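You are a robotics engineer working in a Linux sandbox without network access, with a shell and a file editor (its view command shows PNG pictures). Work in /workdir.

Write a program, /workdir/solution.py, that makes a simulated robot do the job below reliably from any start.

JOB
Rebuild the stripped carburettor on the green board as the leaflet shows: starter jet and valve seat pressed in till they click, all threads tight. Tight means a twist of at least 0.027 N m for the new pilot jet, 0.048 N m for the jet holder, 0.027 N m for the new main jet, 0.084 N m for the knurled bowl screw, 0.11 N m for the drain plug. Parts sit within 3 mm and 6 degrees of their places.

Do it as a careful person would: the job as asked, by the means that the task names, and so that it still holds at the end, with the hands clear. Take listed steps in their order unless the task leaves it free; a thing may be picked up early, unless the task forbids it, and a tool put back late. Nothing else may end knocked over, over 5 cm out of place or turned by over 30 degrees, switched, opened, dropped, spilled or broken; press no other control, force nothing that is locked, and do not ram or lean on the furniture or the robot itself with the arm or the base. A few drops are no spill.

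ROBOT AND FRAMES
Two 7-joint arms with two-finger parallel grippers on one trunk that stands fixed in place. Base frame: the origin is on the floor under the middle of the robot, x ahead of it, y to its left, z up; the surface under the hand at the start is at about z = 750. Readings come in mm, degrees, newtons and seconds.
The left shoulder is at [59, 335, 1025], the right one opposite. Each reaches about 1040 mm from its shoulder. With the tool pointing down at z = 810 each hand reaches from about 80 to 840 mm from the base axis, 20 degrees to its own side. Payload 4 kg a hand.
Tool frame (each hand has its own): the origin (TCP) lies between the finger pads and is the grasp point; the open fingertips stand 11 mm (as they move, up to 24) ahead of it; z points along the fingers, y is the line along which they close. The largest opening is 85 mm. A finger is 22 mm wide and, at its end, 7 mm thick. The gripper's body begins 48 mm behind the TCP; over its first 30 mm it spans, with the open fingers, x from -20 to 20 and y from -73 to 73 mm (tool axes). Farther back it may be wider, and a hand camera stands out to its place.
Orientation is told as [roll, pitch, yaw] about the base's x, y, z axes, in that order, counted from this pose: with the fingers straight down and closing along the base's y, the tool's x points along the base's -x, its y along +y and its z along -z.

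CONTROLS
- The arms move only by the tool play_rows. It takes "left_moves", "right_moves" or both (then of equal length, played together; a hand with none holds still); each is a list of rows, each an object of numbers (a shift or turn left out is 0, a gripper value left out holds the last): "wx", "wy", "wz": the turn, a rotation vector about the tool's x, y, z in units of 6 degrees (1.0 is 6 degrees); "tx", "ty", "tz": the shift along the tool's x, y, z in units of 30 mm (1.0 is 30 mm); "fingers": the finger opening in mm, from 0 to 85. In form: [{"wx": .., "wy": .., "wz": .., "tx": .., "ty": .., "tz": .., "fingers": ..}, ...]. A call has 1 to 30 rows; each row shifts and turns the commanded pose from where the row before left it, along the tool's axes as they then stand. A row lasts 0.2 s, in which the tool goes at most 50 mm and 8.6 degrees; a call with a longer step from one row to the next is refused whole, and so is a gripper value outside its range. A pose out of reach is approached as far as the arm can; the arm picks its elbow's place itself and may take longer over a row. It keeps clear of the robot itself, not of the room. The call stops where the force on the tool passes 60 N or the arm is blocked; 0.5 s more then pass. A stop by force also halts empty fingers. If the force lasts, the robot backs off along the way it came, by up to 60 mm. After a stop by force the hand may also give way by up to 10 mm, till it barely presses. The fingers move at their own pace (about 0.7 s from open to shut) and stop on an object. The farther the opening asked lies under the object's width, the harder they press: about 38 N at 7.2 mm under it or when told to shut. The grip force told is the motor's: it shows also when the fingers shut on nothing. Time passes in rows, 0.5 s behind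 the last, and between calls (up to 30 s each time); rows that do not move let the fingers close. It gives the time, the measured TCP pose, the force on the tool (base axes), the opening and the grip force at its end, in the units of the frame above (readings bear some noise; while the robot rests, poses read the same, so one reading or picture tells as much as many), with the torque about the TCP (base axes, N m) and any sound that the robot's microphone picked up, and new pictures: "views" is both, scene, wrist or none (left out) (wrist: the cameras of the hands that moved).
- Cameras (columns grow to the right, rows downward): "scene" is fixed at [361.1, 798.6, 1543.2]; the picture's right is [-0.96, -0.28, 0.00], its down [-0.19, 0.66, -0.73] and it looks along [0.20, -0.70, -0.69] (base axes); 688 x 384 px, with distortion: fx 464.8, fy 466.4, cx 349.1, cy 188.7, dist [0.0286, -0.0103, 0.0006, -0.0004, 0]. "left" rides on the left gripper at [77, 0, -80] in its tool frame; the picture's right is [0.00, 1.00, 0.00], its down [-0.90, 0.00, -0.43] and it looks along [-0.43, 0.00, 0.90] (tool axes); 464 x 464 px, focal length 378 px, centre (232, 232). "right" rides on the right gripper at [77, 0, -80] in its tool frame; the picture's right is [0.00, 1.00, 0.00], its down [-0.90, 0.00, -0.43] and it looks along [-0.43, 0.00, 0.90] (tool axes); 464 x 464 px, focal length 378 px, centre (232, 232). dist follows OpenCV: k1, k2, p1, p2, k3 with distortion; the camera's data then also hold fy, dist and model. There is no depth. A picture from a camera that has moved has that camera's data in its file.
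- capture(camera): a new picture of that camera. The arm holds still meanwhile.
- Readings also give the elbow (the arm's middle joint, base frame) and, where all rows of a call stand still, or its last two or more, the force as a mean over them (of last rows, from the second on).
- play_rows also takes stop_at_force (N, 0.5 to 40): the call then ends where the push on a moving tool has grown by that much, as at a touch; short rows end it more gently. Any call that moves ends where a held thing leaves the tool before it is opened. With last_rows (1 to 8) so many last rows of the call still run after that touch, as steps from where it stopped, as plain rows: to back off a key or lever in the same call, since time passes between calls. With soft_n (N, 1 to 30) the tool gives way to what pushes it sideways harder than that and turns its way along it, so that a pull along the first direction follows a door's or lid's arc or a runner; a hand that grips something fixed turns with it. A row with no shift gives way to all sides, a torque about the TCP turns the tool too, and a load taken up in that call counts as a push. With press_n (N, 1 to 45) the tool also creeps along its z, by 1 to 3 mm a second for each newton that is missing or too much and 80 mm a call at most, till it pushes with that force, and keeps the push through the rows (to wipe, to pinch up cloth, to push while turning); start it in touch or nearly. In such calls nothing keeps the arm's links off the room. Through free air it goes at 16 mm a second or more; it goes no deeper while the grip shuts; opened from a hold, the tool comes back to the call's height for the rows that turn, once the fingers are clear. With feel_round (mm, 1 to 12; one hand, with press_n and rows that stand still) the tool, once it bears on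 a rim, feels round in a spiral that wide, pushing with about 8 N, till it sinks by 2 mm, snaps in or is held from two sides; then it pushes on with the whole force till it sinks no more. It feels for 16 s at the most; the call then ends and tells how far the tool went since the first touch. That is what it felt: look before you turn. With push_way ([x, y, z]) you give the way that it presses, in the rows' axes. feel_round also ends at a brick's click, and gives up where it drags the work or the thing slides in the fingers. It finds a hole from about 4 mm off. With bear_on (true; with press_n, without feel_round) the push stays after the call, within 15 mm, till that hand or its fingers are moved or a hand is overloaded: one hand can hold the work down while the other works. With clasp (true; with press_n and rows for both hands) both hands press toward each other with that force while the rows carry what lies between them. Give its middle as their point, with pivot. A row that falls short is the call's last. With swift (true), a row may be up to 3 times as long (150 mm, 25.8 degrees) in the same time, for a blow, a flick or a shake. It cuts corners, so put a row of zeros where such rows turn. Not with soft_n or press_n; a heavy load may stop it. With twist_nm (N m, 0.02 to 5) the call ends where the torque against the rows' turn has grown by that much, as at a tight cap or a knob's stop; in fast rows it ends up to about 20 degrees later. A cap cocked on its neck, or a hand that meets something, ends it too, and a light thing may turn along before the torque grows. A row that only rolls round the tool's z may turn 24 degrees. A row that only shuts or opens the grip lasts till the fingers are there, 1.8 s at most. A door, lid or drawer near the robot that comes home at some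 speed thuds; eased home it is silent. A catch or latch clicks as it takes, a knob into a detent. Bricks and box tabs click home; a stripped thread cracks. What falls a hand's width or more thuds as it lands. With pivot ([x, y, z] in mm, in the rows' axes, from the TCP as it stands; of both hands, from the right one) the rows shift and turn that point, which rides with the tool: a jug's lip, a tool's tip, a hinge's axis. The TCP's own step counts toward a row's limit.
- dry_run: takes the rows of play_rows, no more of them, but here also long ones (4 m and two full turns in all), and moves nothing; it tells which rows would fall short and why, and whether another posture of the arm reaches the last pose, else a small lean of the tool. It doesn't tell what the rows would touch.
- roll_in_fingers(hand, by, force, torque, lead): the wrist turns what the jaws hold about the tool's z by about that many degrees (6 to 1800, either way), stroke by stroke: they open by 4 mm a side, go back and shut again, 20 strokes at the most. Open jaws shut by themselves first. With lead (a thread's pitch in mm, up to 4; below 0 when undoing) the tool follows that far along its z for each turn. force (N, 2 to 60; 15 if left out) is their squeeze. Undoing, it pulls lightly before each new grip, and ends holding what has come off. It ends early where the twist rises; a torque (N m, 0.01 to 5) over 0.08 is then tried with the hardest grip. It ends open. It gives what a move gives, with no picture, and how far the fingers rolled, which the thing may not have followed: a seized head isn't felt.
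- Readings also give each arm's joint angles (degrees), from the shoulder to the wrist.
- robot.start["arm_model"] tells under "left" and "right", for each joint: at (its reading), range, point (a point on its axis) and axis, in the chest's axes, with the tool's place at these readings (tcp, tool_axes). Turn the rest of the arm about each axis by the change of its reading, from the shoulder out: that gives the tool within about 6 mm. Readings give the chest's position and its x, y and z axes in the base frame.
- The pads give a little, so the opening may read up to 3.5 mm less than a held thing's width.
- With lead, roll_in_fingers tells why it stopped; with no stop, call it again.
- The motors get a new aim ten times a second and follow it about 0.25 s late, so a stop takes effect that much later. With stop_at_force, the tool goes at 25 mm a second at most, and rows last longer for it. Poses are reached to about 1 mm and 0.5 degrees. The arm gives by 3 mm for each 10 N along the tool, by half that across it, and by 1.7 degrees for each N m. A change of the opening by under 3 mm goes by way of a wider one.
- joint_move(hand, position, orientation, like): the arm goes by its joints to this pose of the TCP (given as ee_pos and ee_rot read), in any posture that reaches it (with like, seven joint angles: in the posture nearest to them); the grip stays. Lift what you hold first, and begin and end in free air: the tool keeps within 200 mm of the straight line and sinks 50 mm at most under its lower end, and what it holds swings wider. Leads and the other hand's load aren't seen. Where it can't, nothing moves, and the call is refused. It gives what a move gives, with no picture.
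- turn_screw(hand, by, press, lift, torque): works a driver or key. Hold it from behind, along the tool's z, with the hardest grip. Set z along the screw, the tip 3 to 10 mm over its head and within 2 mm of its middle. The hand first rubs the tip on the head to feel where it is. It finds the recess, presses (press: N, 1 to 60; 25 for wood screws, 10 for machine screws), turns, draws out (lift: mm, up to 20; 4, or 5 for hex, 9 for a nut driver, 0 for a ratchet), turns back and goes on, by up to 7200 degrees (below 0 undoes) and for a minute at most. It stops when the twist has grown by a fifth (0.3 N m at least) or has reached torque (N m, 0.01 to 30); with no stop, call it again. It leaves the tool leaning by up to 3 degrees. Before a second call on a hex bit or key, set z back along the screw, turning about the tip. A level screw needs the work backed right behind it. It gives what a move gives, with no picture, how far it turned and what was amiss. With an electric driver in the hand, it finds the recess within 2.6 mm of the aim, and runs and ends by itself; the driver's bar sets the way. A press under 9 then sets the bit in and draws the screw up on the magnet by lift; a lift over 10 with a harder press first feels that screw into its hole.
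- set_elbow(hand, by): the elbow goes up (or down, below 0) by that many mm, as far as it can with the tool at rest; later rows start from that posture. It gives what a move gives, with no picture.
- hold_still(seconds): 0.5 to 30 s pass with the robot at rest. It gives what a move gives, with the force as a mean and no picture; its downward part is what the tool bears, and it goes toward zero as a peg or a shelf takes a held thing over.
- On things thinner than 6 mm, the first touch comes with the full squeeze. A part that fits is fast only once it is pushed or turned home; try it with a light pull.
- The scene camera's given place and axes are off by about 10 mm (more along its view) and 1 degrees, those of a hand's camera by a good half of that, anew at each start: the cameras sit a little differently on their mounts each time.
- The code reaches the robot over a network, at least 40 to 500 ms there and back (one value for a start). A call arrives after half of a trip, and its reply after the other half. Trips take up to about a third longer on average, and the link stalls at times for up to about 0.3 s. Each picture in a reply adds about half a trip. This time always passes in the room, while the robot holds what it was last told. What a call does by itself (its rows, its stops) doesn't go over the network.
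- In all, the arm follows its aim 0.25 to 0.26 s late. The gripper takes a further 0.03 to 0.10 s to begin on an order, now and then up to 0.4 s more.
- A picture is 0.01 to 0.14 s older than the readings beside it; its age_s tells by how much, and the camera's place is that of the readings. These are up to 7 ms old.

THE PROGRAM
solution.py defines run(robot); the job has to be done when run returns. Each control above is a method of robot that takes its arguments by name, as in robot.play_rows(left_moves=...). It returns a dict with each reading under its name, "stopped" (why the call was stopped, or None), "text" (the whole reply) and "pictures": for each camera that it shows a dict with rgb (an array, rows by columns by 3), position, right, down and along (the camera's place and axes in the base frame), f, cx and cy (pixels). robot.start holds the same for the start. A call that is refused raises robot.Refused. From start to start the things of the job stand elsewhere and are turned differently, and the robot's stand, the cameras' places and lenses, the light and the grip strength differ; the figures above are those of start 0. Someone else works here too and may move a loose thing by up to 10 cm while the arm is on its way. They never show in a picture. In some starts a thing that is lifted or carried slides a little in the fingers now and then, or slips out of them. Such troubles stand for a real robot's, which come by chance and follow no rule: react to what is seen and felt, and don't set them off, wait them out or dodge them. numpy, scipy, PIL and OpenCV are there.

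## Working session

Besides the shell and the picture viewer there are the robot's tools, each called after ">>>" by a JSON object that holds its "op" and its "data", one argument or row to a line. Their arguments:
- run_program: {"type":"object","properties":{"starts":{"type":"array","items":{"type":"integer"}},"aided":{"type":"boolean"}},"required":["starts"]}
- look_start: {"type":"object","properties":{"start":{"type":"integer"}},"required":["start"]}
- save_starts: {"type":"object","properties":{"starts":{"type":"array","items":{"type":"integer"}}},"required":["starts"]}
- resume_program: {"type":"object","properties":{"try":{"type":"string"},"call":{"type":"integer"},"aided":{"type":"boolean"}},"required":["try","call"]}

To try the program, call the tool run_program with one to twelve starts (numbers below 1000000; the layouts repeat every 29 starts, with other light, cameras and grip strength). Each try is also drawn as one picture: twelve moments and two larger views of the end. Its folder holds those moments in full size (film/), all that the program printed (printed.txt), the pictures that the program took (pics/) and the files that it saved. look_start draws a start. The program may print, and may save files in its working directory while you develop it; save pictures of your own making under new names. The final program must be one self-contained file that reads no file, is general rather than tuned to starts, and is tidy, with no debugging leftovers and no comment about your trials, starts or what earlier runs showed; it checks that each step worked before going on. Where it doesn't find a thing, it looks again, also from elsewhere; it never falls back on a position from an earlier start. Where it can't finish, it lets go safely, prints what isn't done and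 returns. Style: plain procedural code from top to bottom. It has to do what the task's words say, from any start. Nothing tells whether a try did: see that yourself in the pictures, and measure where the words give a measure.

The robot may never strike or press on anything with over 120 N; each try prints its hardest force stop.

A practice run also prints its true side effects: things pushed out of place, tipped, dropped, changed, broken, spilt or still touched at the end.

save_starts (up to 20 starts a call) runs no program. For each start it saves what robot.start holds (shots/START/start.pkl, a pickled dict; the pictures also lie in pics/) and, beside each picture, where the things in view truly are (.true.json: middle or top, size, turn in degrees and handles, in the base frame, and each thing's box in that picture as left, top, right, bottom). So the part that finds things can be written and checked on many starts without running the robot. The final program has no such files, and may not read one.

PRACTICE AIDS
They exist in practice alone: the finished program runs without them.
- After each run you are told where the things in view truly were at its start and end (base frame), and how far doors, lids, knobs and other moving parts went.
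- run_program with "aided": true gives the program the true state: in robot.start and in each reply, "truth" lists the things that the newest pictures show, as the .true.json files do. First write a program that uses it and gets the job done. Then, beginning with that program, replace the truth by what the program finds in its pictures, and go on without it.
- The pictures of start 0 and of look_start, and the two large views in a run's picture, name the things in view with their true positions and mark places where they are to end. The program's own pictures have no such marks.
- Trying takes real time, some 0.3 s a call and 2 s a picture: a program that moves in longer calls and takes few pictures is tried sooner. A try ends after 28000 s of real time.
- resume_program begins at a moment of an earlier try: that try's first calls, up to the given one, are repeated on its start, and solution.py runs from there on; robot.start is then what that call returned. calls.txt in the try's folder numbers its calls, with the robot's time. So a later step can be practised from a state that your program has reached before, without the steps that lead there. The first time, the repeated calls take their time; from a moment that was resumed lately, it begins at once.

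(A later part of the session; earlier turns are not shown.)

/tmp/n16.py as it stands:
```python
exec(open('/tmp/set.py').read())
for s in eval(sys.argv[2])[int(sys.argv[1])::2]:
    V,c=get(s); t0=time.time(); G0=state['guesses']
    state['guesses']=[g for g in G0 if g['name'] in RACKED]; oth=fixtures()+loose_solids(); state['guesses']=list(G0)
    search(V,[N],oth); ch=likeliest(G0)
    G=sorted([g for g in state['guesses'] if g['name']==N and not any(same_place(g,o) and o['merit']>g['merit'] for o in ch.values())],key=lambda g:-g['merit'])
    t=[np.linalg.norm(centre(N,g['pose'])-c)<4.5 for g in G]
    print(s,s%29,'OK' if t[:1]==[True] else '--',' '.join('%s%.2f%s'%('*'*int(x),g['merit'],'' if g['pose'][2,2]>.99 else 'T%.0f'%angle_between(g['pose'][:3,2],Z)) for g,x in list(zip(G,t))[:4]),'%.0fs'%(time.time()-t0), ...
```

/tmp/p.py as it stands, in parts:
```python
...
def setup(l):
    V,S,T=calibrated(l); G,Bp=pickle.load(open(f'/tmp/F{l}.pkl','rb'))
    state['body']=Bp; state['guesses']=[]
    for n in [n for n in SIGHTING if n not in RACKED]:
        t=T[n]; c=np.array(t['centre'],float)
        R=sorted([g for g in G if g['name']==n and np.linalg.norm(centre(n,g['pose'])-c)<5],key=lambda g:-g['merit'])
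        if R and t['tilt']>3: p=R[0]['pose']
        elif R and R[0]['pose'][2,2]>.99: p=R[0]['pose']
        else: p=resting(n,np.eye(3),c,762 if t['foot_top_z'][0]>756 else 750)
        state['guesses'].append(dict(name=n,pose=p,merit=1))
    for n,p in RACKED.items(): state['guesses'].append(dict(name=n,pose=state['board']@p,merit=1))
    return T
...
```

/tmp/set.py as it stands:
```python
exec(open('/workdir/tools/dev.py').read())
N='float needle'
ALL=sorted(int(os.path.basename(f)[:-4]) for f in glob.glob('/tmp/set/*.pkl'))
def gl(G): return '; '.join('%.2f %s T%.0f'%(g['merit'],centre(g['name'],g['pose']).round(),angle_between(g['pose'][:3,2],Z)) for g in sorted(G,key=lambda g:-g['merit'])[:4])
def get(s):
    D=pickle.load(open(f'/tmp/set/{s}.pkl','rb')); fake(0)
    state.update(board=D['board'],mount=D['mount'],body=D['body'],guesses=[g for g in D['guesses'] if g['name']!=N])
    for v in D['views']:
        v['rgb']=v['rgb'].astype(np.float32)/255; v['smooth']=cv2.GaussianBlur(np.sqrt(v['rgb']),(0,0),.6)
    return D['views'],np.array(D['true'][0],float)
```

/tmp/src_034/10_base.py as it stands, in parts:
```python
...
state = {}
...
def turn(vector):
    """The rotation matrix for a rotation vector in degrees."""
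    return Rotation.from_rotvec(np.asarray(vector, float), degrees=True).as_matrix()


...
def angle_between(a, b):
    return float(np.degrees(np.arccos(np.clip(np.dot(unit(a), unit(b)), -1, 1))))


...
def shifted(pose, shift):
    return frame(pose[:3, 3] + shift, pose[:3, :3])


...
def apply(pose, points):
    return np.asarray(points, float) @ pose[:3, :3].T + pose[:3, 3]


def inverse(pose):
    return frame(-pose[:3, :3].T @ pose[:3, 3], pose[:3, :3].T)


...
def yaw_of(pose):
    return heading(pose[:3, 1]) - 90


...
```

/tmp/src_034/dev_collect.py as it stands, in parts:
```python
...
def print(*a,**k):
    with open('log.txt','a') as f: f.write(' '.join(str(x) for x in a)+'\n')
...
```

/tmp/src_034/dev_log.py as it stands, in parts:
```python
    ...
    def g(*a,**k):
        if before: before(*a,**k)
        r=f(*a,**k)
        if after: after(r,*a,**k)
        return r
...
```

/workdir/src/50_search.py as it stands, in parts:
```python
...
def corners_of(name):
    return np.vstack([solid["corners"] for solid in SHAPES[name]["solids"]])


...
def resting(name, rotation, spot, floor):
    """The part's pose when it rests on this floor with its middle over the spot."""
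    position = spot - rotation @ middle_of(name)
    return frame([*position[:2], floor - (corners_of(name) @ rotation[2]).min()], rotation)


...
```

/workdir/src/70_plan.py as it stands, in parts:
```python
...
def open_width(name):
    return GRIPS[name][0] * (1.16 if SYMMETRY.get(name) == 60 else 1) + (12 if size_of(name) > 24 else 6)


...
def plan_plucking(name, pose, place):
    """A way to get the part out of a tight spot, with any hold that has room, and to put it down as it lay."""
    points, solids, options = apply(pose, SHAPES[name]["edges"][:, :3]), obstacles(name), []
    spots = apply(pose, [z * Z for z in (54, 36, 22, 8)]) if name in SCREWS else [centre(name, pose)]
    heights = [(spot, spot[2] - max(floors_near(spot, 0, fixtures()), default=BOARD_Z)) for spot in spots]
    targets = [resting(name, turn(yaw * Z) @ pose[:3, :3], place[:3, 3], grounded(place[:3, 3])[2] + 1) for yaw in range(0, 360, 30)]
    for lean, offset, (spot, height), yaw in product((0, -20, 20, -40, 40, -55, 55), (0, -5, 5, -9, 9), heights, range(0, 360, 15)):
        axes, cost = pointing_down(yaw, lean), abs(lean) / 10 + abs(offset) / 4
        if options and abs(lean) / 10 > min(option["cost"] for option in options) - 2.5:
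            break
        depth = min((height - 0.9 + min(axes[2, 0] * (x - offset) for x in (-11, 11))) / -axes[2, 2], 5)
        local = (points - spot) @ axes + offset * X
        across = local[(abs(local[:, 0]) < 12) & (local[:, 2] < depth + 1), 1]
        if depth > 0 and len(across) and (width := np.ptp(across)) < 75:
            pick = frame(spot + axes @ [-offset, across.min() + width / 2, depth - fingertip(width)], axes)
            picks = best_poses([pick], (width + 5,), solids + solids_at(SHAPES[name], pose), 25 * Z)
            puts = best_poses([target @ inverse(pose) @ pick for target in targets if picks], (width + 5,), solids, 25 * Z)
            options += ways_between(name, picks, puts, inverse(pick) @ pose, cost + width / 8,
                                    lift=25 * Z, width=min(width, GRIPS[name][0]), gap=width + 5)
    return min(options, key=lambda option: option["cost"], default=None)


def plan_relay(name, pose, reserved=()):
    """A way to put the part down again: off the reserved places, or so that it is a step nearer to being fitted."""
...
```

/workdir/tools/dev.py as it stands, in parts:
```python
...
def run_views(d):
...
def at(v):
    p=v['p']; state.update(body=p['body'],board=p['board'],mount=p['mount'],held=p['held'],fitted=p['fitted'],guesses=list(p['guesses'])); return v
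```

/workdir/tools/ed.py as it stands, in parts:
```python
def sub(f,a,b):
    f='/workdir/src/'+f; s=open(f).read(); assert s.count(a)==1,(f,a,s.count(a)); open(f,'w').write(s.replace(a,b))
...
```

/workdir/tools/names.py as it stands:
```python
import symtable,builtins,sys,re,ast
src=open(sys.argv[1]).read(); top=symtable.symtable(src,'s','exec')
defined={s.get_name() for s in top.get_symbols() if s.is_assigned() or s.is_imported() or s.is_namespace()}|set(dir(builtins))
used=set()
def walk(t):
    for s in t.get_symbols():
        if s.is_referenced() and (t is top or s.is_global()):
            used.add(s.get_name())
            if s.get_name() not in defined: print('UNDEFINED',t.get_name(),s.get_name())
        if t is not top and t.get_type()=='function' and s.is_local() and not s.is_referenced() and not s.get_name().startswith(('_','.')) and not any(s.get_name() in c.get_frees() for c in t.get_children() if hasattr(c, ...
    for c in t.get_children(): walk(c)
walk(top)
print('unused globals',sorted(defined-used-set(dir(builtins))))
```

View /tmp/a.png

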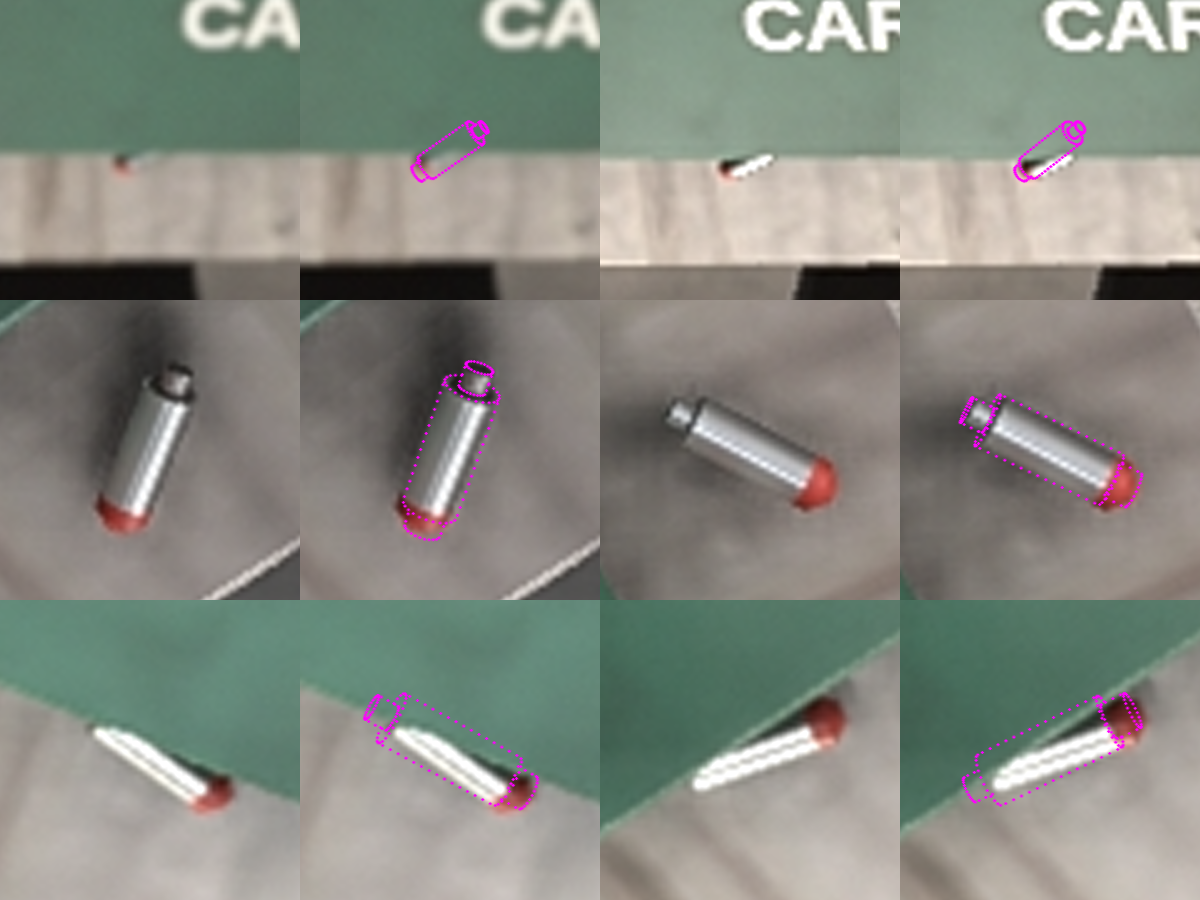

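```bash
cd /workdir && export OMP_NUM_THREADS=1 OPENBLAS_NUM_THREADS=1 && cat > /tmp/n23.py <<'EOF'
exec(open('/tmp/set.py').read())
V=run_views(333); at(V[112]); state['guesses']=[g for g in state['guesses'] if g['name']!=N]; state['busy']='left'
print('body in board',apply(inverse(state['board']),state['body'][:3,3]),yaw_of(inverse(state['board'])@state['body']))
for gap in eval(sys.argv[1]):
    out=[]
    for hd in range(0,360,30):
        R=turn(hd*Z)@turn(90*Y); p=resting(N,R,np.array([-140,20,0.]),-12)
        p=shifted(p,(-125-gap-apply(p,corners_of(N))[:,0].max())*X); p=state['board']@p
        t0=time.time(); r=plan_relay(N,p)
        out.append('%d:%s'%(hd,'--' if r is None else ('P' if r['gap']!=open_width(N) else 'S' if r['target'][2,2]>.9 else 'L')+'%.0f/w%.0f'%(angle_between(r['pick'][:3,2],-Z),r['gap'])))
    print(gap,' '.join(out),'%.0fs'%(time.time()-t0),flush=True)
EOF
(timeout 570 python3 /tmp/n23.py "[-0.5,0.5,2,12]" > /tmp/o0.txt 2>&1 & timeout 570 python3 /tmp/n23.py "[4,7,10,16]" > /tmp/o1.txt 2>&1; wait); cat /tmp/o0.txt /tmp/o1.txt
```

```text
body in board [53.18 -8.03  0.46] -53.31260702723492
-0.5 0:L0/w11 30:P0/w15 60:P0/w20 90:-- 120:P0/w20 150:P0/w15 180:S60/w11 210:P0/w15 240:P0/w20 270:-- 300:P0/w20 330:P0/w15 33s
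body in board [53.18 -8.03  0.46] -53.31260702723492
4 0:L0/w11 30:P0/w13 60:P0/w20 90:P0/w21 120:P0/w20 150:L0/w11 180:S60/w11 210:L0/w11 240:P0/w20 270:P0/w21 300:P0/w20 330:P0/w13 33s
```

```bash
cd /workdir && export OMP_NUM_THREADS=1 OPENBLAS_NUM_THREADS=1 && python3 - <<'EOF'
exec(open('/workdir/tools/ed.py').read())
sub('70_plan.py','''    for lean, offset, (spot, height), yaw in product((0, -20, 20, -40, 40, -55, 55), (0, -5, 5, -9, 9), heights, range(0, 360, 15)):
''','''    leans, offsets = (0, -20, 20, -40, 40, -55, 55), (0, -5, 5, -9, 9, -10, 10)
    for lean, offset, (spot, height), yaw in product(leans, offsets, heights, range(0, 360, 15)):
''')
EOF
./mk && python3 tools/names.py solution.py; cat tools/mock.py | head -60; (timeout 500 python3 tools/mock.py "[0]" 2>&1 | tail -5 & timeout 400 python3 /tmp/n16.py 0 "[453,0,438,0,239,0,449,0,333]" 2>&1 | tail; wait)
```

```text
unused local lowest_tip opening
unused local move fingers
unused local begin chest
unused local mark normal
unused local mark spacing
unused local rounded_box low
unused local rounded_box high
unused local rounded_box eighth
unused local rounded_box normals
unused local finger_blocks tip
unused local finger_blocks half
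unused local sights moved
unused local finger_sights view
unused local finger_sights mount
unused local finger_sights gap
unused local sights pose
unused local sights mounts
unused local peaks level
unused local seen_around aside
unused local red_tip points
unused local red_tip solids
unused local ways_to_rest edge_way
unused local showing others
unused local colour_at points
unused local recognise radius
unused local recognise step
unused local recognise blur
unused local search sure
unused local search near
unused local body_from_survey shape
unused local body_from_survey near
unused local assembly apart_from
unused local loose_solids apart_from
unused local survey inset
unused local survey yaw
unused local look_closely distance
unused local look_closely solids
unused local look_closely azimuth
unused local look_closely present
unused local look_closely farther
unused local look_closely lean
unused local forget name
unused local forget pose
unused local inspect toppled
unused local spins pose
unused local both_ways name
unused local fitting_holds width
unused local fitting_holds offset
unused local ways_between name
unused local ways_between grip
unused local ways_between cost
unused local ways_between details
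unused local plan_toppling place
unused local plan_lying place
unused local plan_plucking place
unused local plan_body_move left
unused local plan_body_move spin
unused local carry_body hold
unused local press_on top
unused local press_on solids
unused local fit_at_place final
unused globals ['rounded_box', 'run']
# kinematic mock: runs the motion code with stubbed vision
exec(open('/tmp/p.py').read().split("if __name__")[0])
class Mock:
    class Refused(Exception): pass
    def __init__(s,start):
        s.start=start; s.now=dict(start); s.pose={h:tool(h) for h in HANDS}; s.w={h:85. for h in HANDS}; s.g={h:0. for h in HANDS}; s.t=0; s.name=None; s.turn=0; s.calls=0
    def reply(s,stopped=None,heard=None):
        r=dict(s.now,t=s.t,stopped=stopped,heard=heard); s.calls+=1
        for h in HANDS:
            p=s.pose[h]; r[h+'_ee_pos']=p[:3,3].copy(); r[h+'_ee_rot']=Rotation.from_matrix(p[:3,:3]@TOOL_DOWN).as_euler('xyz',degrees=True)
            r[h+'_gripper_width']=s.w[h]; r[h+'_grip_force']=s.g[h]; r[h+'_joint angles']=[0,20,0,90,0,70,SIDE[h]*(180-wrist_turn(h,p))]
        return r
    def hold_still(s,seconds): s.t+=seconds; return s.reply()
    def play_rows(s,left_moves=None,right_moves=None,pivot=None,twist_nm=None,stop_at_force=None,press_n=None):
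        h='left' if left_moves else 'right'; rows=left_moves or right_moves; json.dumps([rows,pivot,twist_nm,stop_at_force,press_n]); assert 1<=len(rows)<=30
        s.t+=.8
        for r in rows:
            sh=30*np.array([r['tx'],r['ty'],r['tz']]); ro=6*np.array([r['wx'],r['wy'],r['wz']]); s.t+=.2
            assert np.linalg.norm(sh)<=50 and (np.linalg.norm(ro)<=8.6 or (abs(ro[:2]).max()<1e-9 and abs(ro[2])<=24 and not pivot)),(sh,ro)
            pv=frame(pivot or (0,0,0)); s.pose[h]=s.pose[h]@pv@frame(sh,turn(ro))@inverse(pv)
            if 'fingers' in r:
                w=GRIPS[s.name][0] if s.name else 0; s.w[h]=max(r['fingers'],w); s.g[h]=30.*(r['fingers']<w-1)
            if s.g[h] and s.name in THREADS and s.name in state['fitted']:
                s.turn+=ro[2]
                if s.turn>THREADS[s.name][1] and twist_nm: return s.reply('twist')
        return s.reply(None,'snap' if press_n else None)
def look(hand): return dict(tool=tool(hand),hand=hand)
def see_grip(*a): pass
def refit_body(*a): pass
def look_at_body(): pass
def refine(v,n,p,*a): return 1,p
def see_fitted(n): return 1,state['body']@home(n)
def find(n): R.name=n; R.turn=0; return likeliest(state['guesses'])[n]['pose']
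_cb=carry_body
def carry_body(w): GRIPS['b']=(62,); R.name='b'; _cb(w); del GRIPS['b']; R.name=None
for l in eval(sys.argv[1]):
    setup(l); R=Mock(state['now']); state['robot']=R; state['now']=R.reply(); t0=time.time(); out=[]
    if len(sys.argv)>2:
        for n,(x,y) in (('gasket',(-40,-150)),('copper washer',(100,290))):
            g=likeliest(state['guesses'])[n]; g['pose']=shifted(free_places(n)[3],-Z)
    for n in PLACES:
        t=R.t; ok=fit_part(n); out.append('%s %s %.0fs'%(n[:8],ok,R.t-t))
    let_go(); park(state['busy']); print(l,'; '.join(out),'calls',R.calls,'t %.0f'%R.t,'cpu %.0f'%(time.time()-t0),flush=True)
    pose = find(name)
  File "/workdir/tools/mock.py", line 33, in find
    def find(n): R.name=n; R.turn=0; return likeliest(state['guesses'])[n]['pose']
                                            ~~~~~~~~~~~~~~~~~~~~~~~~~~~^^^
KeyError: 'float needle'
453 18 OK *0.33 0.32 30s
438 3 OK *0.33 0.30 27s
239 7 OK *0.51 0.32 0.26 29s
449 14 -- 0.33 0.27 *0.27T10 *0.27T9 26s
333 14 OK *0.35 0.28 26s
```

```bash
cd /workdir && export OMP_NUM_THREADS=1 OPENBLAS_NUM_THREADS=1 && sed -i 's/for n in \[n for n in SIGHTING if n not in RACKED\]/for n in [n for n in (*SIGHTING,NEEDLE) if n not in RACKED]/' /tmp/p.py && timeout 500 python3 tools/mock.py "[0]" 2>&1 | tail -5; ./mk dev_log; rm -rf /tmp/src_035; cp -r src /tmp/src_035
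```

```text
0 starter  True 28s; pilot je True 201s; valve se True 28s; jet hold True 81s; main jet True 79s; float ne True 20s; jet baff True 20s; twin flo True 23s; gasket True 27s; float bo True 26s; first sc True 88s; second s True 87s; copper w True 26s; drain pl True 75s; intake c True 23s calls 371 t 839 cpu 8
```

>>> {"op": "run_program", "data": {
  "starts": [478,482,455,456,457,458,459,460,461,462,463]
}}

```text
start 478: the program ran to its end; ended at 2020 s after 1009 calls; force stops 0; side effects: none; picture: runs/035_start478/film.png
truly, at the start (base frame, mm): stripped carburettor body middle [591.0, -58.0, 830.0], turned 2.0 degrees; float needle middle [411.0, -9.0, 758.0], turned -169.0 degrees; twin float middle [542.0, 264.0, 769.0], turned -173.0 degrees; jet baffle middle [566.0, 113.0, 768.0], turned 126.0 degrees; bowl gasket middle [605.0, -180.0, 772.0], turned -90.0 degrees; washed float bowl middle [432.0, -131.0, 786.0], turned 41.0 degrees; copper washer middle [555.0, -262.0, 772.0], turned -90.0 degrees; intake collar middle [471.0, -285.0, 787.0], turned 180.0 degrees; new pilot jet middle [458.0, -8.0, 769.0], turned 141.0 degrees; starter jet middle [420.0, 265.0, 760.0], turned -117.0 degrees; float valve seat middle [557.0, 75.0, 769.0], turned 113.0 degrees; jet holder middle [510.0, 132.0, 771.0], turned -135.0 degrees; new main jet middle [563.0, 50.0, 768.0], turned 35.0 degrees; drain plug middle [526.0, -202.0, 771.0], turned 138.0 degrees; knurled bowl screw middle [625.0, -262.0, 793.0], turned -90.0 degrees; knurled bowl screw middle [625.0, -307.0, 793.0], turned -90.0 degrees
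truly, at the end (base frame, mm): stripped carburettor body middle [590.0, -60.0, 830.0], turned -42.0 degrees; float needle middle [576.0, -48.0, 884.0], turned 13.0 degrees; twin float middle [541.0, 264.0, 769.0], turned -173.0 degrees; jet baffle middle [566.0, 113.0, 768.0], turned 126.0 degrees; washed float bowl middle [432.0, -131.0, 786.0], turned 41.0 degrees; intake collar middle [470.0, -285.0, 787.0], turned 180.0 degrees; drain plug middle [526.0, -202.0, 771.0], turned 138.0 degrees
truly, parts that move: fuel tap lever turns from 0 (shut) to 90 (open) degrees: 0 at the start, 0 to 0 on the way, 0 at the end
787 Trouble with the float needle: the fingers did not get it.
963 Trouble with the float needle: the fingers did not get it.
1097 Trouble with the float needle: the fingers did not get it.
1231 Trouble with the float needle: the fingers did not get it.
1374 Trouble with the float needle: the fingers did not get it.
1576 Trouble with the float needle: the fingers did not get it.
1790 Trouble with the float needle: the fingers did not get it.
2012 The float needle is not home yet.
2020 Not fitted: float needle, jet baffle, twin float, gasket, float bowl, first screw, second screw, copper washer, drain plug, intake collar.

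start 482: the program ran to its end; ended at 3029 s after 1371 calls; force stops 0; side effects: none; picture: runs/035_start482/film.png
truly, at the start (base frame, mm): stripped carburettor body middle [529.0, 68.0, 830.0], turned -151.0 degrees; twin float middle [457.0, -70.0, 774.0], turned -24.0 degrees; jet baffle middle [569.0, 175.0, 768.0], turned -20.0 degrees; bowl gasket middle [642.0, -87.0, 772.0], turned -90.0 degrees; washed float bowl middle [545.0, -89.0, 786.0], turned -90.0 degrees; copper washer middle [592.0, -169.0, 772.0], turned -90.0 degrees; intake collar middle [508.0, -193.0, 787.0], turned -180.0 degrees; new pilot jet middle [663.0, 46.0, 769.0], turned -6.0 degrees; starter jet middle [639.0, 95.0, 772.0], turned 8.0 degrees; float valve seat middle [664.0, 119.0, 769.0], turned 156.0 degrees; jet holder middle [659.0, 399.0, 755.0], turned 174.0 degrees; new main jet middle [485.0, 227.0, 768.0], turned -146.0 degrees; drain plug middle [512.0, -243.0, 771.0], turned -108.0 degrees; knurled bowl screw middle [662.0, -169.0, 793.0], turned -90.0 degrees; knurled bowl screw middle [663.0, -214.0, 793.0], turned -90.0 degrees; green job board middle [577.0, 53.0, 780.0], turned -90.0 degrees
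truly, at the end (base frame, mm): stripped carburettor body middle [529.0, 69.0, 830.0], turned -166.0 degrees; twin float middle [458.0, -69.0, 774.0], turned -24.0 degrees; bowl gasket middle [642.0, -87.0, 772.0], turned -90.0 degrees; washed float bowl middle [545.0, -88.0, 786.0], turned -90.0 degrees; intake collar middle [508.0, -192.0, 787.0], turned -180.0 degrees; starter jet middle [550.0, 93.0, 878.0], turned 65.0 degrees; float valve seat middle [548.0, 74.0, 878.0], turned 110.0 degrees; jet holder middle [528.0, 69.0, 884.0], turned 179.0 degrees; knurled bowl screw middle [663.0, -169.0, 793.0], turned -90.0 degrees; knurled bowl screw middle [663.0, -214.0, 793.0], turned -90.0 degrees
truly, parts that move: fuel tap lever turns from 0 (shut) to 90 (open) degrees: 0 at the start, 0 to 0 on the way, 0 at the end
837 The float needle is not home yet.
1126 Trouble with the float needle: it was not found.
1401 Trouble with the float needle: it was not found.
1703 Trouble with the float needle: it was not found.
2015 Trouble with the float needle: it was not found.
2346 Trouble with the float needle: it was not found.
2652 Trouble with the float needle: it was not found.
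2992 Trouble with the float needle: it was not found.
3029 Not fitted: float needle, jet baffle, twin float, gasket, float bowl, first screw, second screw, copper washer, drain plug, intake collar.

start 455: the program ran to its end; ended at 2959 s after 1303 calls; force stops 0; side effects: none; picture: runs/035_start455/film.png
truly, at the start (base frame, mm): stripped carburettor body middle [567.0, -32.0, 830.0], turned -71.0 degrees; twin float middle [721.0, 14.0, 774.0], turned -127.0 degrees; jet baffle middle [614.0, 273.0, 756.0], turned -74.0 degrees; bowl gasket middle [705.0, -180.0, 772.0], turned -90.0 degrees; washed float bowl middle [575.0, -371.0, 780.0], turned 14.0 degrees; copper washer middle [655.0, -262.0, 772.0], turned -90.0 degrees; intake collar middle [571.0, -285.0, 787.0], turned 180.0 degrees; new pilot jet middle [576.0, 251.0, 769.0], turned -90.0 degrees; starter jet middle [671.0, 243.0, 772.0], turned 84.0 degrees; float valve seat middle [501.0, 254.0, 757.0], turned -104.0 degrees; jet holder middle [557.0, 292.0, 759.0], turned -135.0 degrees; new main jet middle [725.0, 117.0, 768.0], turned -56.0 degrees; drain plug middle [620.0, -296.0, 771.0], turned -45.0 degrees; knurled bowl screw middle [725.0, -262.0, 793.0], turned -90.0 degrees; knurled bowl screw middle [725.0, -307.0, 793.0], turned -90.0 degrees; green job board middle [640.0, -40.0, 780.0], turned -90.0 degrees
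truly, at the end (base frame, mm): stripped carburettor body middle [567.0, -31.0, 830.0], turned -71.0 degrees; twin float middle [721.0, 14.0, 774.0], turned -127.0 degrees; jet baffle middle [614.0, 273.0, 756.0], turned -74.0 degrees; bowl gasket middle [705.0, -180.0, 772.0], turned -90.0 degrees; washed float bowl middle [575.0, -372.0, 780.0], turned 14.0 degrees; intake collar middle [571.0, -285.0, 787.0], turned 180.0 degrees; float valve seat middle [561.0, -13.0, 878.0], turned 5.0 degrees; jet holder middle [568.0, -32.0, 884.0], turned 3.0 degrees; knurled bowl screw middle [725.0, -262.0, 793.0], turned -90.0 degrees; knurled bowl screw middle [725.0, -307.0, 793.0], turned -90.0 degrees
truly, parts that move: fuel tap lever turns from 0 (shut) to 90 (open) degrees: 0 at the start, 0 to 0 on the way, 0 at the end
774 The float needle is not home yet.
1047 Trouble with the float needle: it was not found.
1334 Trouble with the float needle: it was not found.
1681 Trouble with the float needle: it was not found.
2007 Trouble with the float needle: it was not found.
2293 Trouble with the float needle: it was not found.
2601 Trouble with the float needle: it was not found.
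2918 Trouble with the float needle: it was not found.
2958 Not fitted: float needle, jet baffle, twin float, gasket, float bowl, first screw, second screw, copper washer, drain plug, intake collar.

start 456: the program ran to its end; ended at 1506 s after 834 calls; force stops 0; side effects: none; picture: runs/035_start456/film.png
truly, at the start (base frame, mm): stripped carburettor body middle [643.0, -93.0, 830.0], turned -7.0 degrees; twin float middle [515.0, 238.0, 762.0], turned -79.0 degrees; jet baffle middle [492.0, -75.0, 756.0], turned -148.0 degrees; bowl gasket middle [705.0, -230.0, 772.0], turned -90.0 degrees; washed float bowl middle [572.0, -419.0, 780.0], turned -3.0 degrees; copper washer middle [655.0, -312.0, 772.0], turned -90.0 degrees; intake collar middle [571.0, -335.0, 787.0], turned 180.0 degrees; new pilot jet middle [522.0, 169.0, 769.0], turned -66.0 degrees; float valve seat middle [495.0, 113.0, 755.0], turned 92.0 degrees; jet holder middle [611.0, -2.0, 771.0], turned 48.0 degrees; new main jet middle [593.0, -284.0, 768.0], turned -126.0 degrees; drain plug middle [518.0, -304.0, 771.0], turned -3.0 degrees; knurled bowl screw middle [725.0, -312.0, 793.0], turned -90.0 degrees; knurled bowl screw middle [725.0, -357.0, 793.0], turned -90.0 degrees; green job board middle [640.0, -90.0, 780.0], turned -90.0 degrees
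truly, at the end (base frame, mm): stripped carburettor body middle [640.0, -98.0, 830.0], turned -68.0 degrees; twin float middle [637.0, -93.0, 883.0], turned -68.0 degrees; washed float bowl middle [638.0, -94.0, 891.0], turned 112.0 degrees; drain plug middle [638.0, -94.0, 917.0], turned -155.0 degrees; knurled bowl screw middle [656.0, -137.0, 891.0], turned -134.0 degrees; knurled bowl screw middle [620.0, -51.0, 891.0], turned -123.0 degrees
truly, parts that move: fuel tap lever turns from 0 (shut) to 90 (open) degrees: 0 at the start, 0 to 0 on the way, 0 at the end
1506 The carburettor is rebuilt.

start 457: the program ran to its end; ended at 2177 s after 1303 calls; force stops 0; side effects: none; picture: runs/035_start457/film.png
truly, at the start (base frame, mm): stripped carburettor body middle [719.0, 120.0, 830.0], turned -94.0 degrees; float needle middle [621.0, 391.0, 770.0], turned -169.0 degrees; twin float middle [722.0, 275.0, 774.0], turned -39.0 degrees; jet baffle middle [614.0, 424.0, 756.0], turned -38.0 degrees; bowl gasket middle [705.0, -30.0, 772.0], turned -90.0 degrees; washed float bowl middle [538.0, 106.0, 786.0], turned -77.0 degrees; copper washer middle [655.0, -112.0, 772.0], turned -90.0 degrees; intake collar middle [571.0, -135.0, 787.0], turned 180.0 degrees; new pilot jet middle [541.0, 440.0, 757.0], turned -107.0 degrees; starter jet middle [551.0, 292.0, 772.0], turned 125.0 degrees; float valve seat middle [549.0, 354.0, 769.0], turned 118.0 degrees; jet holder middle [606.0, 354.0, 771.0], turned 141.0 degrees; new main jet middle [500.0, 305.0, 756.0], turned 78.0 degrees; drain plug middle [574.0, -2.0, 771.0], turned -83.0 degrees; knurled bowl screw middle [725.0, -112.0, 793.0], turned -90.0 degrees; knurled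 bowl screw middle [725.0, -157.0, 793.0], turned -90.0 degrees
truly, at the end (base frame, mm): stripped carburettor body middle [581.0, 92.0, 830.0], turned -78.0 degrees; bowl gasket middle [581.0, 97.0, 867.0], turned -78.0 degrees; washed float bowl middle [581.0, 96.0, 891.0], turned -78.0 degrees; copper washer middle [581.0, 96.0, 915.0], turned -33.0 degrees; intake collar middle [593.0, 37.0, 839.0], turned -168.0 degrees; drain plug middle [581.0, 96.0, 917.0], turned -138.0 degrees; knurled bowl screw middle [590.0, 51.0, 891.0], turned -114.0 degrees; knurled bowl screw middle [571.0, 141.0, 891.0], turned -118.0 degrees
truly, parts that move: fuel tap lever turns from 0 (shut) to 90 (open) degrees: -0 at the start, -0 to -0 on the way, -0 at the end
497 Trouble with the valve seat: the fingers did not get it.
1202 Trouble with the float bowl: stopped in row 4 (left hand): the held thing left the tool; the commanded pose is now the measured one.
1230 Trouble with the float bowl: stopped in row 2 (left hand): the held thing left the tool; the commanded pose is now the measured one.
2177 The carburettor is rebuilt.

start 458: the program ran to its end; ended at 1618 s after 835 calls; force stops 0; side effects: none; picture: runs/035_start458/film.png
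truly, at the start (base frame, mm): stripped carburettor body middle [649.0, -26.0, 830.0], turned 107.0 degrees; float needle middle [452.0, -45.0, 758.0], turned -103.0 degrees; twin float middle [487.0, 276.0, 770.0], turned 145.0 degrees; jet baffle middle [599.0, 326.0, 756.0], turned -103.0 degrees; bowl gasket middle [655.0, -180.0, 772.0], turned -90.0 degrees; washed float bowl middle [551.0, -360.0, 781.0], turned 177.0 degrees; copper washer middle [605.0, -262.0, 772.0], turned -90.0 degrees; intake collar middle [521.0, -285.0, 787.0], turned 180.0 degrees; new pilot jet middle [455.0, -75.0, 757.0], turned -17.0 degrees; starter jet middle [539.0, -22.0, 772.0], turned -174.0 degrees; float valve seat middle [578.0, 237.0, 769.0], turned 86.0 degrees; jet holder middle [498.0, 151.0, 771.0], turned -155.0 degrees; new main jet middle [546.0, -137.0, 768.0], turned -134.0 degrees; drain plug middle [645.0, -333.0, 771.0], turned 102.0 degrees; knurled bowl screw middle [675.0, -262.0, 793.0], turned -90.0 degrees; knurled bowl screw middle [675.0, -307.0, 793.0], turned -90.0 degrees
truly, at the end (base frame, mm): stripped carburettor body middle [631.0, -16.0, 830.0], turned 121.0 degrees; twin float middle [633.0, -21.0, 883.0], turned 121.0 degrees; jet baffle middle [630.0, -16.0, 888.0], turned -146.0 degrees; bowl gasket middle [632.0, -20.0, 867.0], turned 121.0 degrees; washed float bowl middle [632.0, -20.0, 891.0], turned 121.0 degrees; intake collar middle [601.0, 32.0, 839.0], turned 30.0 degrees; new pilot jet middle [621.0, -1.0, 875.0], turned -65.0 degrees; starter jet middle [660.0, -29.0, 878.0], turned 66.0 degrees; float valve seat middle [640.0, -33.0, 878.0], turned 103.0 degrees; jet holder middle [630.0, -16.0, 884.0], turned 62.0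 degrees; new main jet middle [630.0, -16.0, 894.0], turned 62.0 degrees; drain plug middle [632.0, -20.0, 917.0], turned -150.0 degrees; knurled bowl screw middle [609.0, 19.0, 891.0], turned -122.0 degrees; knurled bowl screw middle [656.0, -59.0, 891.0], turned -133.0 degrees
truly, parts that move: fuel tap lever turns from 0 (shut) to 90 (open) degrees: -0 at the start, -0 to -0 on the way, -0 at the end
436 Trouble with the valve seat: stopped in row 8 (left hand): the held thing left the tool; the commanded pose is now the measured one.
1618 The carburettor is rebuilt.

start 459: the program ran to its end; ended at 1736 s after 905 calls; force stops 0; side effects: none; picture: runs/035_start459/film.png
truly, at the start (base frame, mm): stripped carburettor body middle [575.0, 35.0, 830.0], turned 95.0 degrees; twin float middle [459.0, -11.0, 774.0], turned -23.0 degrees; jet baffle middle [541.0, 301.0, 768.0], turned -30.0 degrees; bowl gasket middle [605.0, -130.0, 772.0], turned -90.0 degrees; washed float bowl middle [480.0, -96.0, 786.0], turned 2.0 degrees; copper washer middle [555.0, -212.0, 772.0], turned -90.0 degrees; intake collar middle [471.0, -235.0, 787.0], turned 180.0 degrees; new pilot jet middle [461.0, 197.0, 769.0], turned -134.0 degrees; starter jet middle [404.0, 290.0, 760.0], turned -38.0 degrees; float valve seat middle [394.0, 100.0, 755.0], turned -90.0 degrees; jet holder middle [620.0, 267.0, 771.0], turned -60.0 degrees; new main jet middle [435.0, 343.0, 756.0], turned -123.0 degrees; drain plug middle [546.0, -318.0, 759.0], turned 91.0 degrees; knurled bowl screw middle [625.0, -212.0, 793.0], turned -90.0 degrees; knurled bowl screw middle [625.0, -257.0, 793.0], turned -90.0 degrees; green job board middle [540.0,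 10.0, 780.0], turned -90.0 degrees
truly, at the end (base frame, mm): stripped carburettor body middle [572.0, 35.0, 830.0], turned 125.0 degrees; twin float middle [575.0, 31.0, 883.0], turned 125.0 degrees; jet baffle middle [572.0, 36.0, 888.0], turned -55.0 degrees; bowl gasket middle [575.0, 31.0, 867.0], turned 125.0 degrees; washed float bowl middle [574.0, 32.0, 891.0], turned -55.0 degrees; intake collar middle [540.0, 81.0, 839.0], turned -145.0 degrees; new pilot jet middle [562.0, 50.0, 875.0], turned -177.0 degrees; starter jet middle [602.0, 24.0, 878.0], turned -170.0 degrees; float valve seat middle [583.0, 19.0, 878.0], turned 136.0 degrees; jet holder middle [572.0, 36.0, 884.0], turned 66.0 degrees; new main jet middle [572.0, 36.0, 894.0], turned 5.0 degrees; drain plug middle [574.0, 32.0, 917.0], turned -29.0 degrees; knurled bowl screw middle [548.0, 69.0, 891.0], turned -130.0 degrees; knurled bowl screw middle [601.0, -6.0, 891.0], turned -124.0 degrees; gas lighter middle [749.0, -768.0, 884.0], turned -86.0 degrees; carburettor leaflet middle [780.0, 380.0, 883.0], turned -90.0 degrees
truly, parts that move: fuel tap lever turns from 0 (shut) to 90 (open) degrees: 0 at the start, 0 to 0 on the way, 0 at the end
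1736 The carburettor is rebuilt.

start 460: the program ran to its end; ended at 1494 s after 842 calls; force stops 0; side effects: none; picture: runs/035_start460/film.png
truly, at the start (base frame, mm): stripped carburettor body middle [589.0, 73.0, 830.0], turned -46.0 degrees; float needle middle [545.0, 352.0, 770.0], turned 8.0 degrees; twin float middle [735.0, 299.0, 774.0], turned 119.0 degrees; jet baffle middle [608.0, 228.0, 768.0], turned 80.0 degrees; bowl gasket middle [705.0, -80.0, 772.0], turned -90.0 degrees; washed float bowl middle [608.0, -81.0, 786.0], turned -90.0 degrees; copper washer middle [655.0, -162.0, 772.0], turned -90.0 degrees; intake collar middle [571.0, -185.0, 787.0], turned 180.0 degrees; new pilot jet middle [668.0, 186.0, 769.0], turned 174.0 degrees; starter jet middle [705.0, 146.0, 772.0], turned -39.0 degrees; float valve seat middle [619.0, 331.0, 769.0], turned -49.0 degrees; jet holder middle [702.0, 409.0, 759.0], turned 111.0 degrees; new main jet middle [668.0, 230.0, 768.0], turned 58.0 degrees; drain plug middle [629.0, -257.0, 759.0], turned 35.0 degrees; knurled bowl screw middle [725.0, -162.0, 793.0], turned -90.0 degrees; knurled bowl screw middle [725.0, -207.0, 793.0], turned -90.0 degrees
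truly, at the end (base frame, mm): stripped carburettor body middle [588.0, 71.0, 830.0], turned -60.0 degrees; twin float middle [585.0, 75.0, 883.0], turned -61.0 degrees; jet baffle middle [588.0, 70.0, 888.0], turned 35.0 degrees; bowl gasket middle [586.0, 74.0, 867.0], turned -60.0 degrees; washed float bowl middle [586.0, 75.0, 891.0], turned -60.0 degrees; copper washer middle [586.0, 75.0, 915.0], turned -60.0 degrees; new pilot jet middle [596.0, 55.0, 875.0], turned -157.0 degrees; starter jet middle [559.0, 85.0, 878.0], turned 36.0 degrees; float valve seat middle [578.0, 88.0, 878.0], turned -80.0 degrees; jet holder middle [588.0, 70.0, 884.0], turned -107.0 degrees; new main jet middle [588.0, 70.0, 894.0], turned -165.0 degrees; drain plug middle [586.0, 75.0, 917.0], turned -79.0 degrees; knurled bowl screw middle [608.0, 35.0, 891.0], turned -142.0 degrees; knurled bowl screw middle [563.0, 115.0, 891.0], turned -118.0 degrees
1494 The carburettor is rebuilt.

start 461: the program ran to its end; ended at 2151 s after 1294 calls; force stops 0; side effects: none; picture: runs/035_start461/film.png
truly, at the start (base frame, mm): stripped carburettor body middle [675.0, 76.0, 830.0], turned 26.0 degrees; float needle middle [656.0, 400.0, 758.0], turned 109.0 degrees; twin float middle [604.0, 375.0, 770.0], turned 167.0 degrees; jet baffle middle [665.0, 231.0, 768.0], turned -137.0 degrees; bowl gasket middle [705.0, -80.0, 772.0], turned -90.0 degrees; washed float bowl middle [608.0, -81.0, 786.0], turned -90.0 degrees; copper washer middle [655.0, -162.0, 772.0], turned -90.0 degrees; intake collar middle [571.0, -185.0, 787.0], turned 180.0 degrees; new pilot jet middle [521.0, 48.0, 769.0], turned -90.0 degrees; starter jet middle [632.0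, 182.0, 772.0], turned -179.0 degrees; float valve seat middle [556.0, 253.0, 769.0], turned 81.0 degrees; jet holder middle [532.0, -10.0, 771.0], turned -116.0 degrees; new main jet middle [606.0, 281.0, 768.0], turned 107.0 degrees; drain plug middle [590.0, -282.0, 759.0], turned 180.0 degrees; knurled bowl screw middle [725.0, -162.0, 793.0], turned -90.0 degrees; knurled bowl screw middle [725.0, -207.0, 793.0], turned -90.0 degrees
truly, at the end (base frame, mm): stripped carburettor body middle [605.0, 61.0, 830.0], turned -63.0 degrees; bowl gasket middle [603.0, 64.0, 867.0], turned -63.0 degrees; washed float bowl middle [603.0, 65.0, 891.0], turned -63.0 degrees; copper washer middle [605.0, 66.0, 915.0], turned -108.0 degrees; intake collar middle [571.0, -185.0, 787.0], turned 180.0 degrees; drain plug middle [590.0, -282.0, 759.0], turned 180.0 degrees; knurled bowl screw middle [624.0, 24.0, 891.0], turned -138.0 degrees; knurled bowl screw middle [582.0, 105.0, 891.0], turned -129.0 degrees
truly, parts that move: fuel tap lever turns from 0 (shut) to 90 (open) degrees: 0 at the start, 0 to 0 on the way, 0 at the end
1395 The copper washer is not home yet.
1418 Trouble with the copper washer: the fingers did not get it.
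1529 Trouble with the copper washer: it was not found.
1652 Trouble with the copper washer: it was not found.
1775 Trouble with the copper washer: it was not found.
1898 Trouble with the copper washer: it was not found.
2018 Trouble with the copper washer: it was not found.
2139 Trouble with the copper washer: it was not found.
2151 Not fitted: copper washer, drain plug, intake collar.

start 462: the program ran to its end; ended at 1608 s after 789 calls; force stops 0; side effects: none; picture: runs/035_start462/film.png
truly, at the start (base frame, mm): stripped carburettor body middle [535.0, 93.0, 830.0], turned -176.0 degrees; twin float middle [538.0, 322.0, 774.0], turned 167.0 degrees; jet baffle middle [445.0, 406.0, 756.0], turned -153.0 degrees; bowl gasket middle [605.0, -80.0, 772.0], turned -90.0 degrees; washed float bowl middle [449.0, -67.0, 786.0], turned -116.0 degrees; copper washer middle [555.0, -162.0, 772.0], turned -90.0 degrees; intake collar middle [471.0, -185.0, 787.0], turned 180.0 degrees; new pilot jet middle [434.0, 212.0, 769.0], turned -3.0 degrees; starter jet middle [628.0, 203.0, 772.0], turned 93.0 degrees; float valve seat middle [509.0, 390.0, 757.0], turned 2.0 degrees; jet holder middle [392.0, 101.0, 759.0], turned 5.0 degrees; new main jet middle [565.0, 10.0, 768.0], turned 0.0 degrees; drain plug middle [461.0, -231.0, 771.0], turned -63.0 degrees; knurled bowl screw middle [625.0, -162.0, 793.0], turned -90.0 degrees; knurled bowl screw middle [625.0, -207.0, 793.0], turned -90.0 degrees; green job board middle [540.0, 60.0, 780.0], turned -90.0 degrees
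truly, at the end (base frame, mm): stripped carburettor body middle [534.0, 93.0, 830.0], turned -177.0 degrees; twin float middle [539.0, 93.0, 883.0], turned -177.0 degrees; jet baffle middle [533.0, 93.0, 888.0], turned 165.0 degrees; bowl gasket middle [538.0, 93.0, 867.0], turned -177.0 degrees; washed float bowl middle [538.0, 93.0, 891.0], turned -177.0 degrees; intake collar middle [478.0, 90.0, 839.0], turned -87.0 degrees; new pilot jet middle [516.0, 92.0, 875.0], turned 81.0 degrees; starter jet middle [559.0, 113.0, 878.0], turned 51.0 degrees; float valve seat middle [553.0, 94.0, 878.0], turned -54.0 degrees; jet holder middle [533.0, 93.0, 884.0], turned -58.0 degrees; new main jet middle [533.0, 93.0, 894.0], turned -178.0 degrees; drain plug middle [538.0, 93.0, 917.0], turned 49.0 degrees; knurled bowl screw middle [492.0, 91.0, 891.0], turned -119.0 degrees; knurled bowl screw middle [584.0, 96.0, 891.0], turned -148.0 degrees; gas lighter middle [749.0, -718.0, 884.0], turned -86.0 degrees; carburettor leaflet middle [780.0, 430.0, 883.0], turned -90.0 degrees
truly, parts that move: fuel tap lever turns from 0 (shut) to 90 (open) degrees: 0 at the start, 0 to 0 on the way, 0 at the end
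1608 The carburettor is rebuilt.

start 463: the program ran to its end; ended at 1438 s after 797 calls; force stops 0; side effects: none; picture: runs/035_start463/film.png
truly, at the start (base frame, mm): stripped carburettor body middle [605.0, 33.0, 830.0], turned -89.0 degrees; float needle middle [513.0, -78.0, 770.0], turned 31.0 degrees; twin float middle [613.0, 368.0, 762.0], turned -69.0 degrees; jet baffle middle [621.0, 210.0, 768.0], turned -86.0 degrees; bowl gasket middle [693.0, -135.0, 772.0], turned -92.0 degrees; washed float bowl middle [547.0, -141.0, 786.0], turned 2.0 degrees; copper washer middle [641.0, -216.0, 772.0], turned -92.0 degrees; intake collar middle [556.0, -237.0, 787.0], turned 178.0 degrees; new pilot jet middle [692.0, 273.0, 769.0], turned 159.0 degrees; starter jet middle [660.0, 172.0, 772.0], turned -146.0 degrees; float valve seat middle [701.0, 326.0, 755.0], turned 179.0 degrees; jet holder middle [537.0, -89.0, 771.0], turned -137.0 degrees; new main jet middle [588.0, -207.0, 768.0], turned -10.0 degrees; drain plug middle [734.0, -335.0, 759.0], turned -114.0 degrees; knurled bowl screw middle [711.0, -218.0, 793.0], turned -92.0 degrees; knurled bowl screw middle [709.0, -263.0, 793.0], turned -92.0 degrees
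truly, at the end (base frame, mm): stripped carburettor body middle [604.0, 33.0, 830.0], turned -89.0 degrees; bowl gasket middle [604.0, 37.0, 867.0], turned -89.0 degrees; washed float bowl middle [604.0, 37.0, 891.0], turned -89.0 degrees; intake collar middle [605.0, -23.0, 839.0], turned -179.0 degrees; drain plug middle [604.0, 37.0, 917.0], turned 47.0 degrees; knurled bowl screw middle [604.0, -9.0, 891.0], turned -139.0 degrees; knurled bowl screw middle [603.0, 83.0, 891.0], turned -109.0 degrees
truly, parts that move: fuel tap lever turns from 0 (shut) to 90 (open) degrees: 0 at the start, 0 to 0 on the way, 0 at the end
1438 The carburettor is rebuilt.
```

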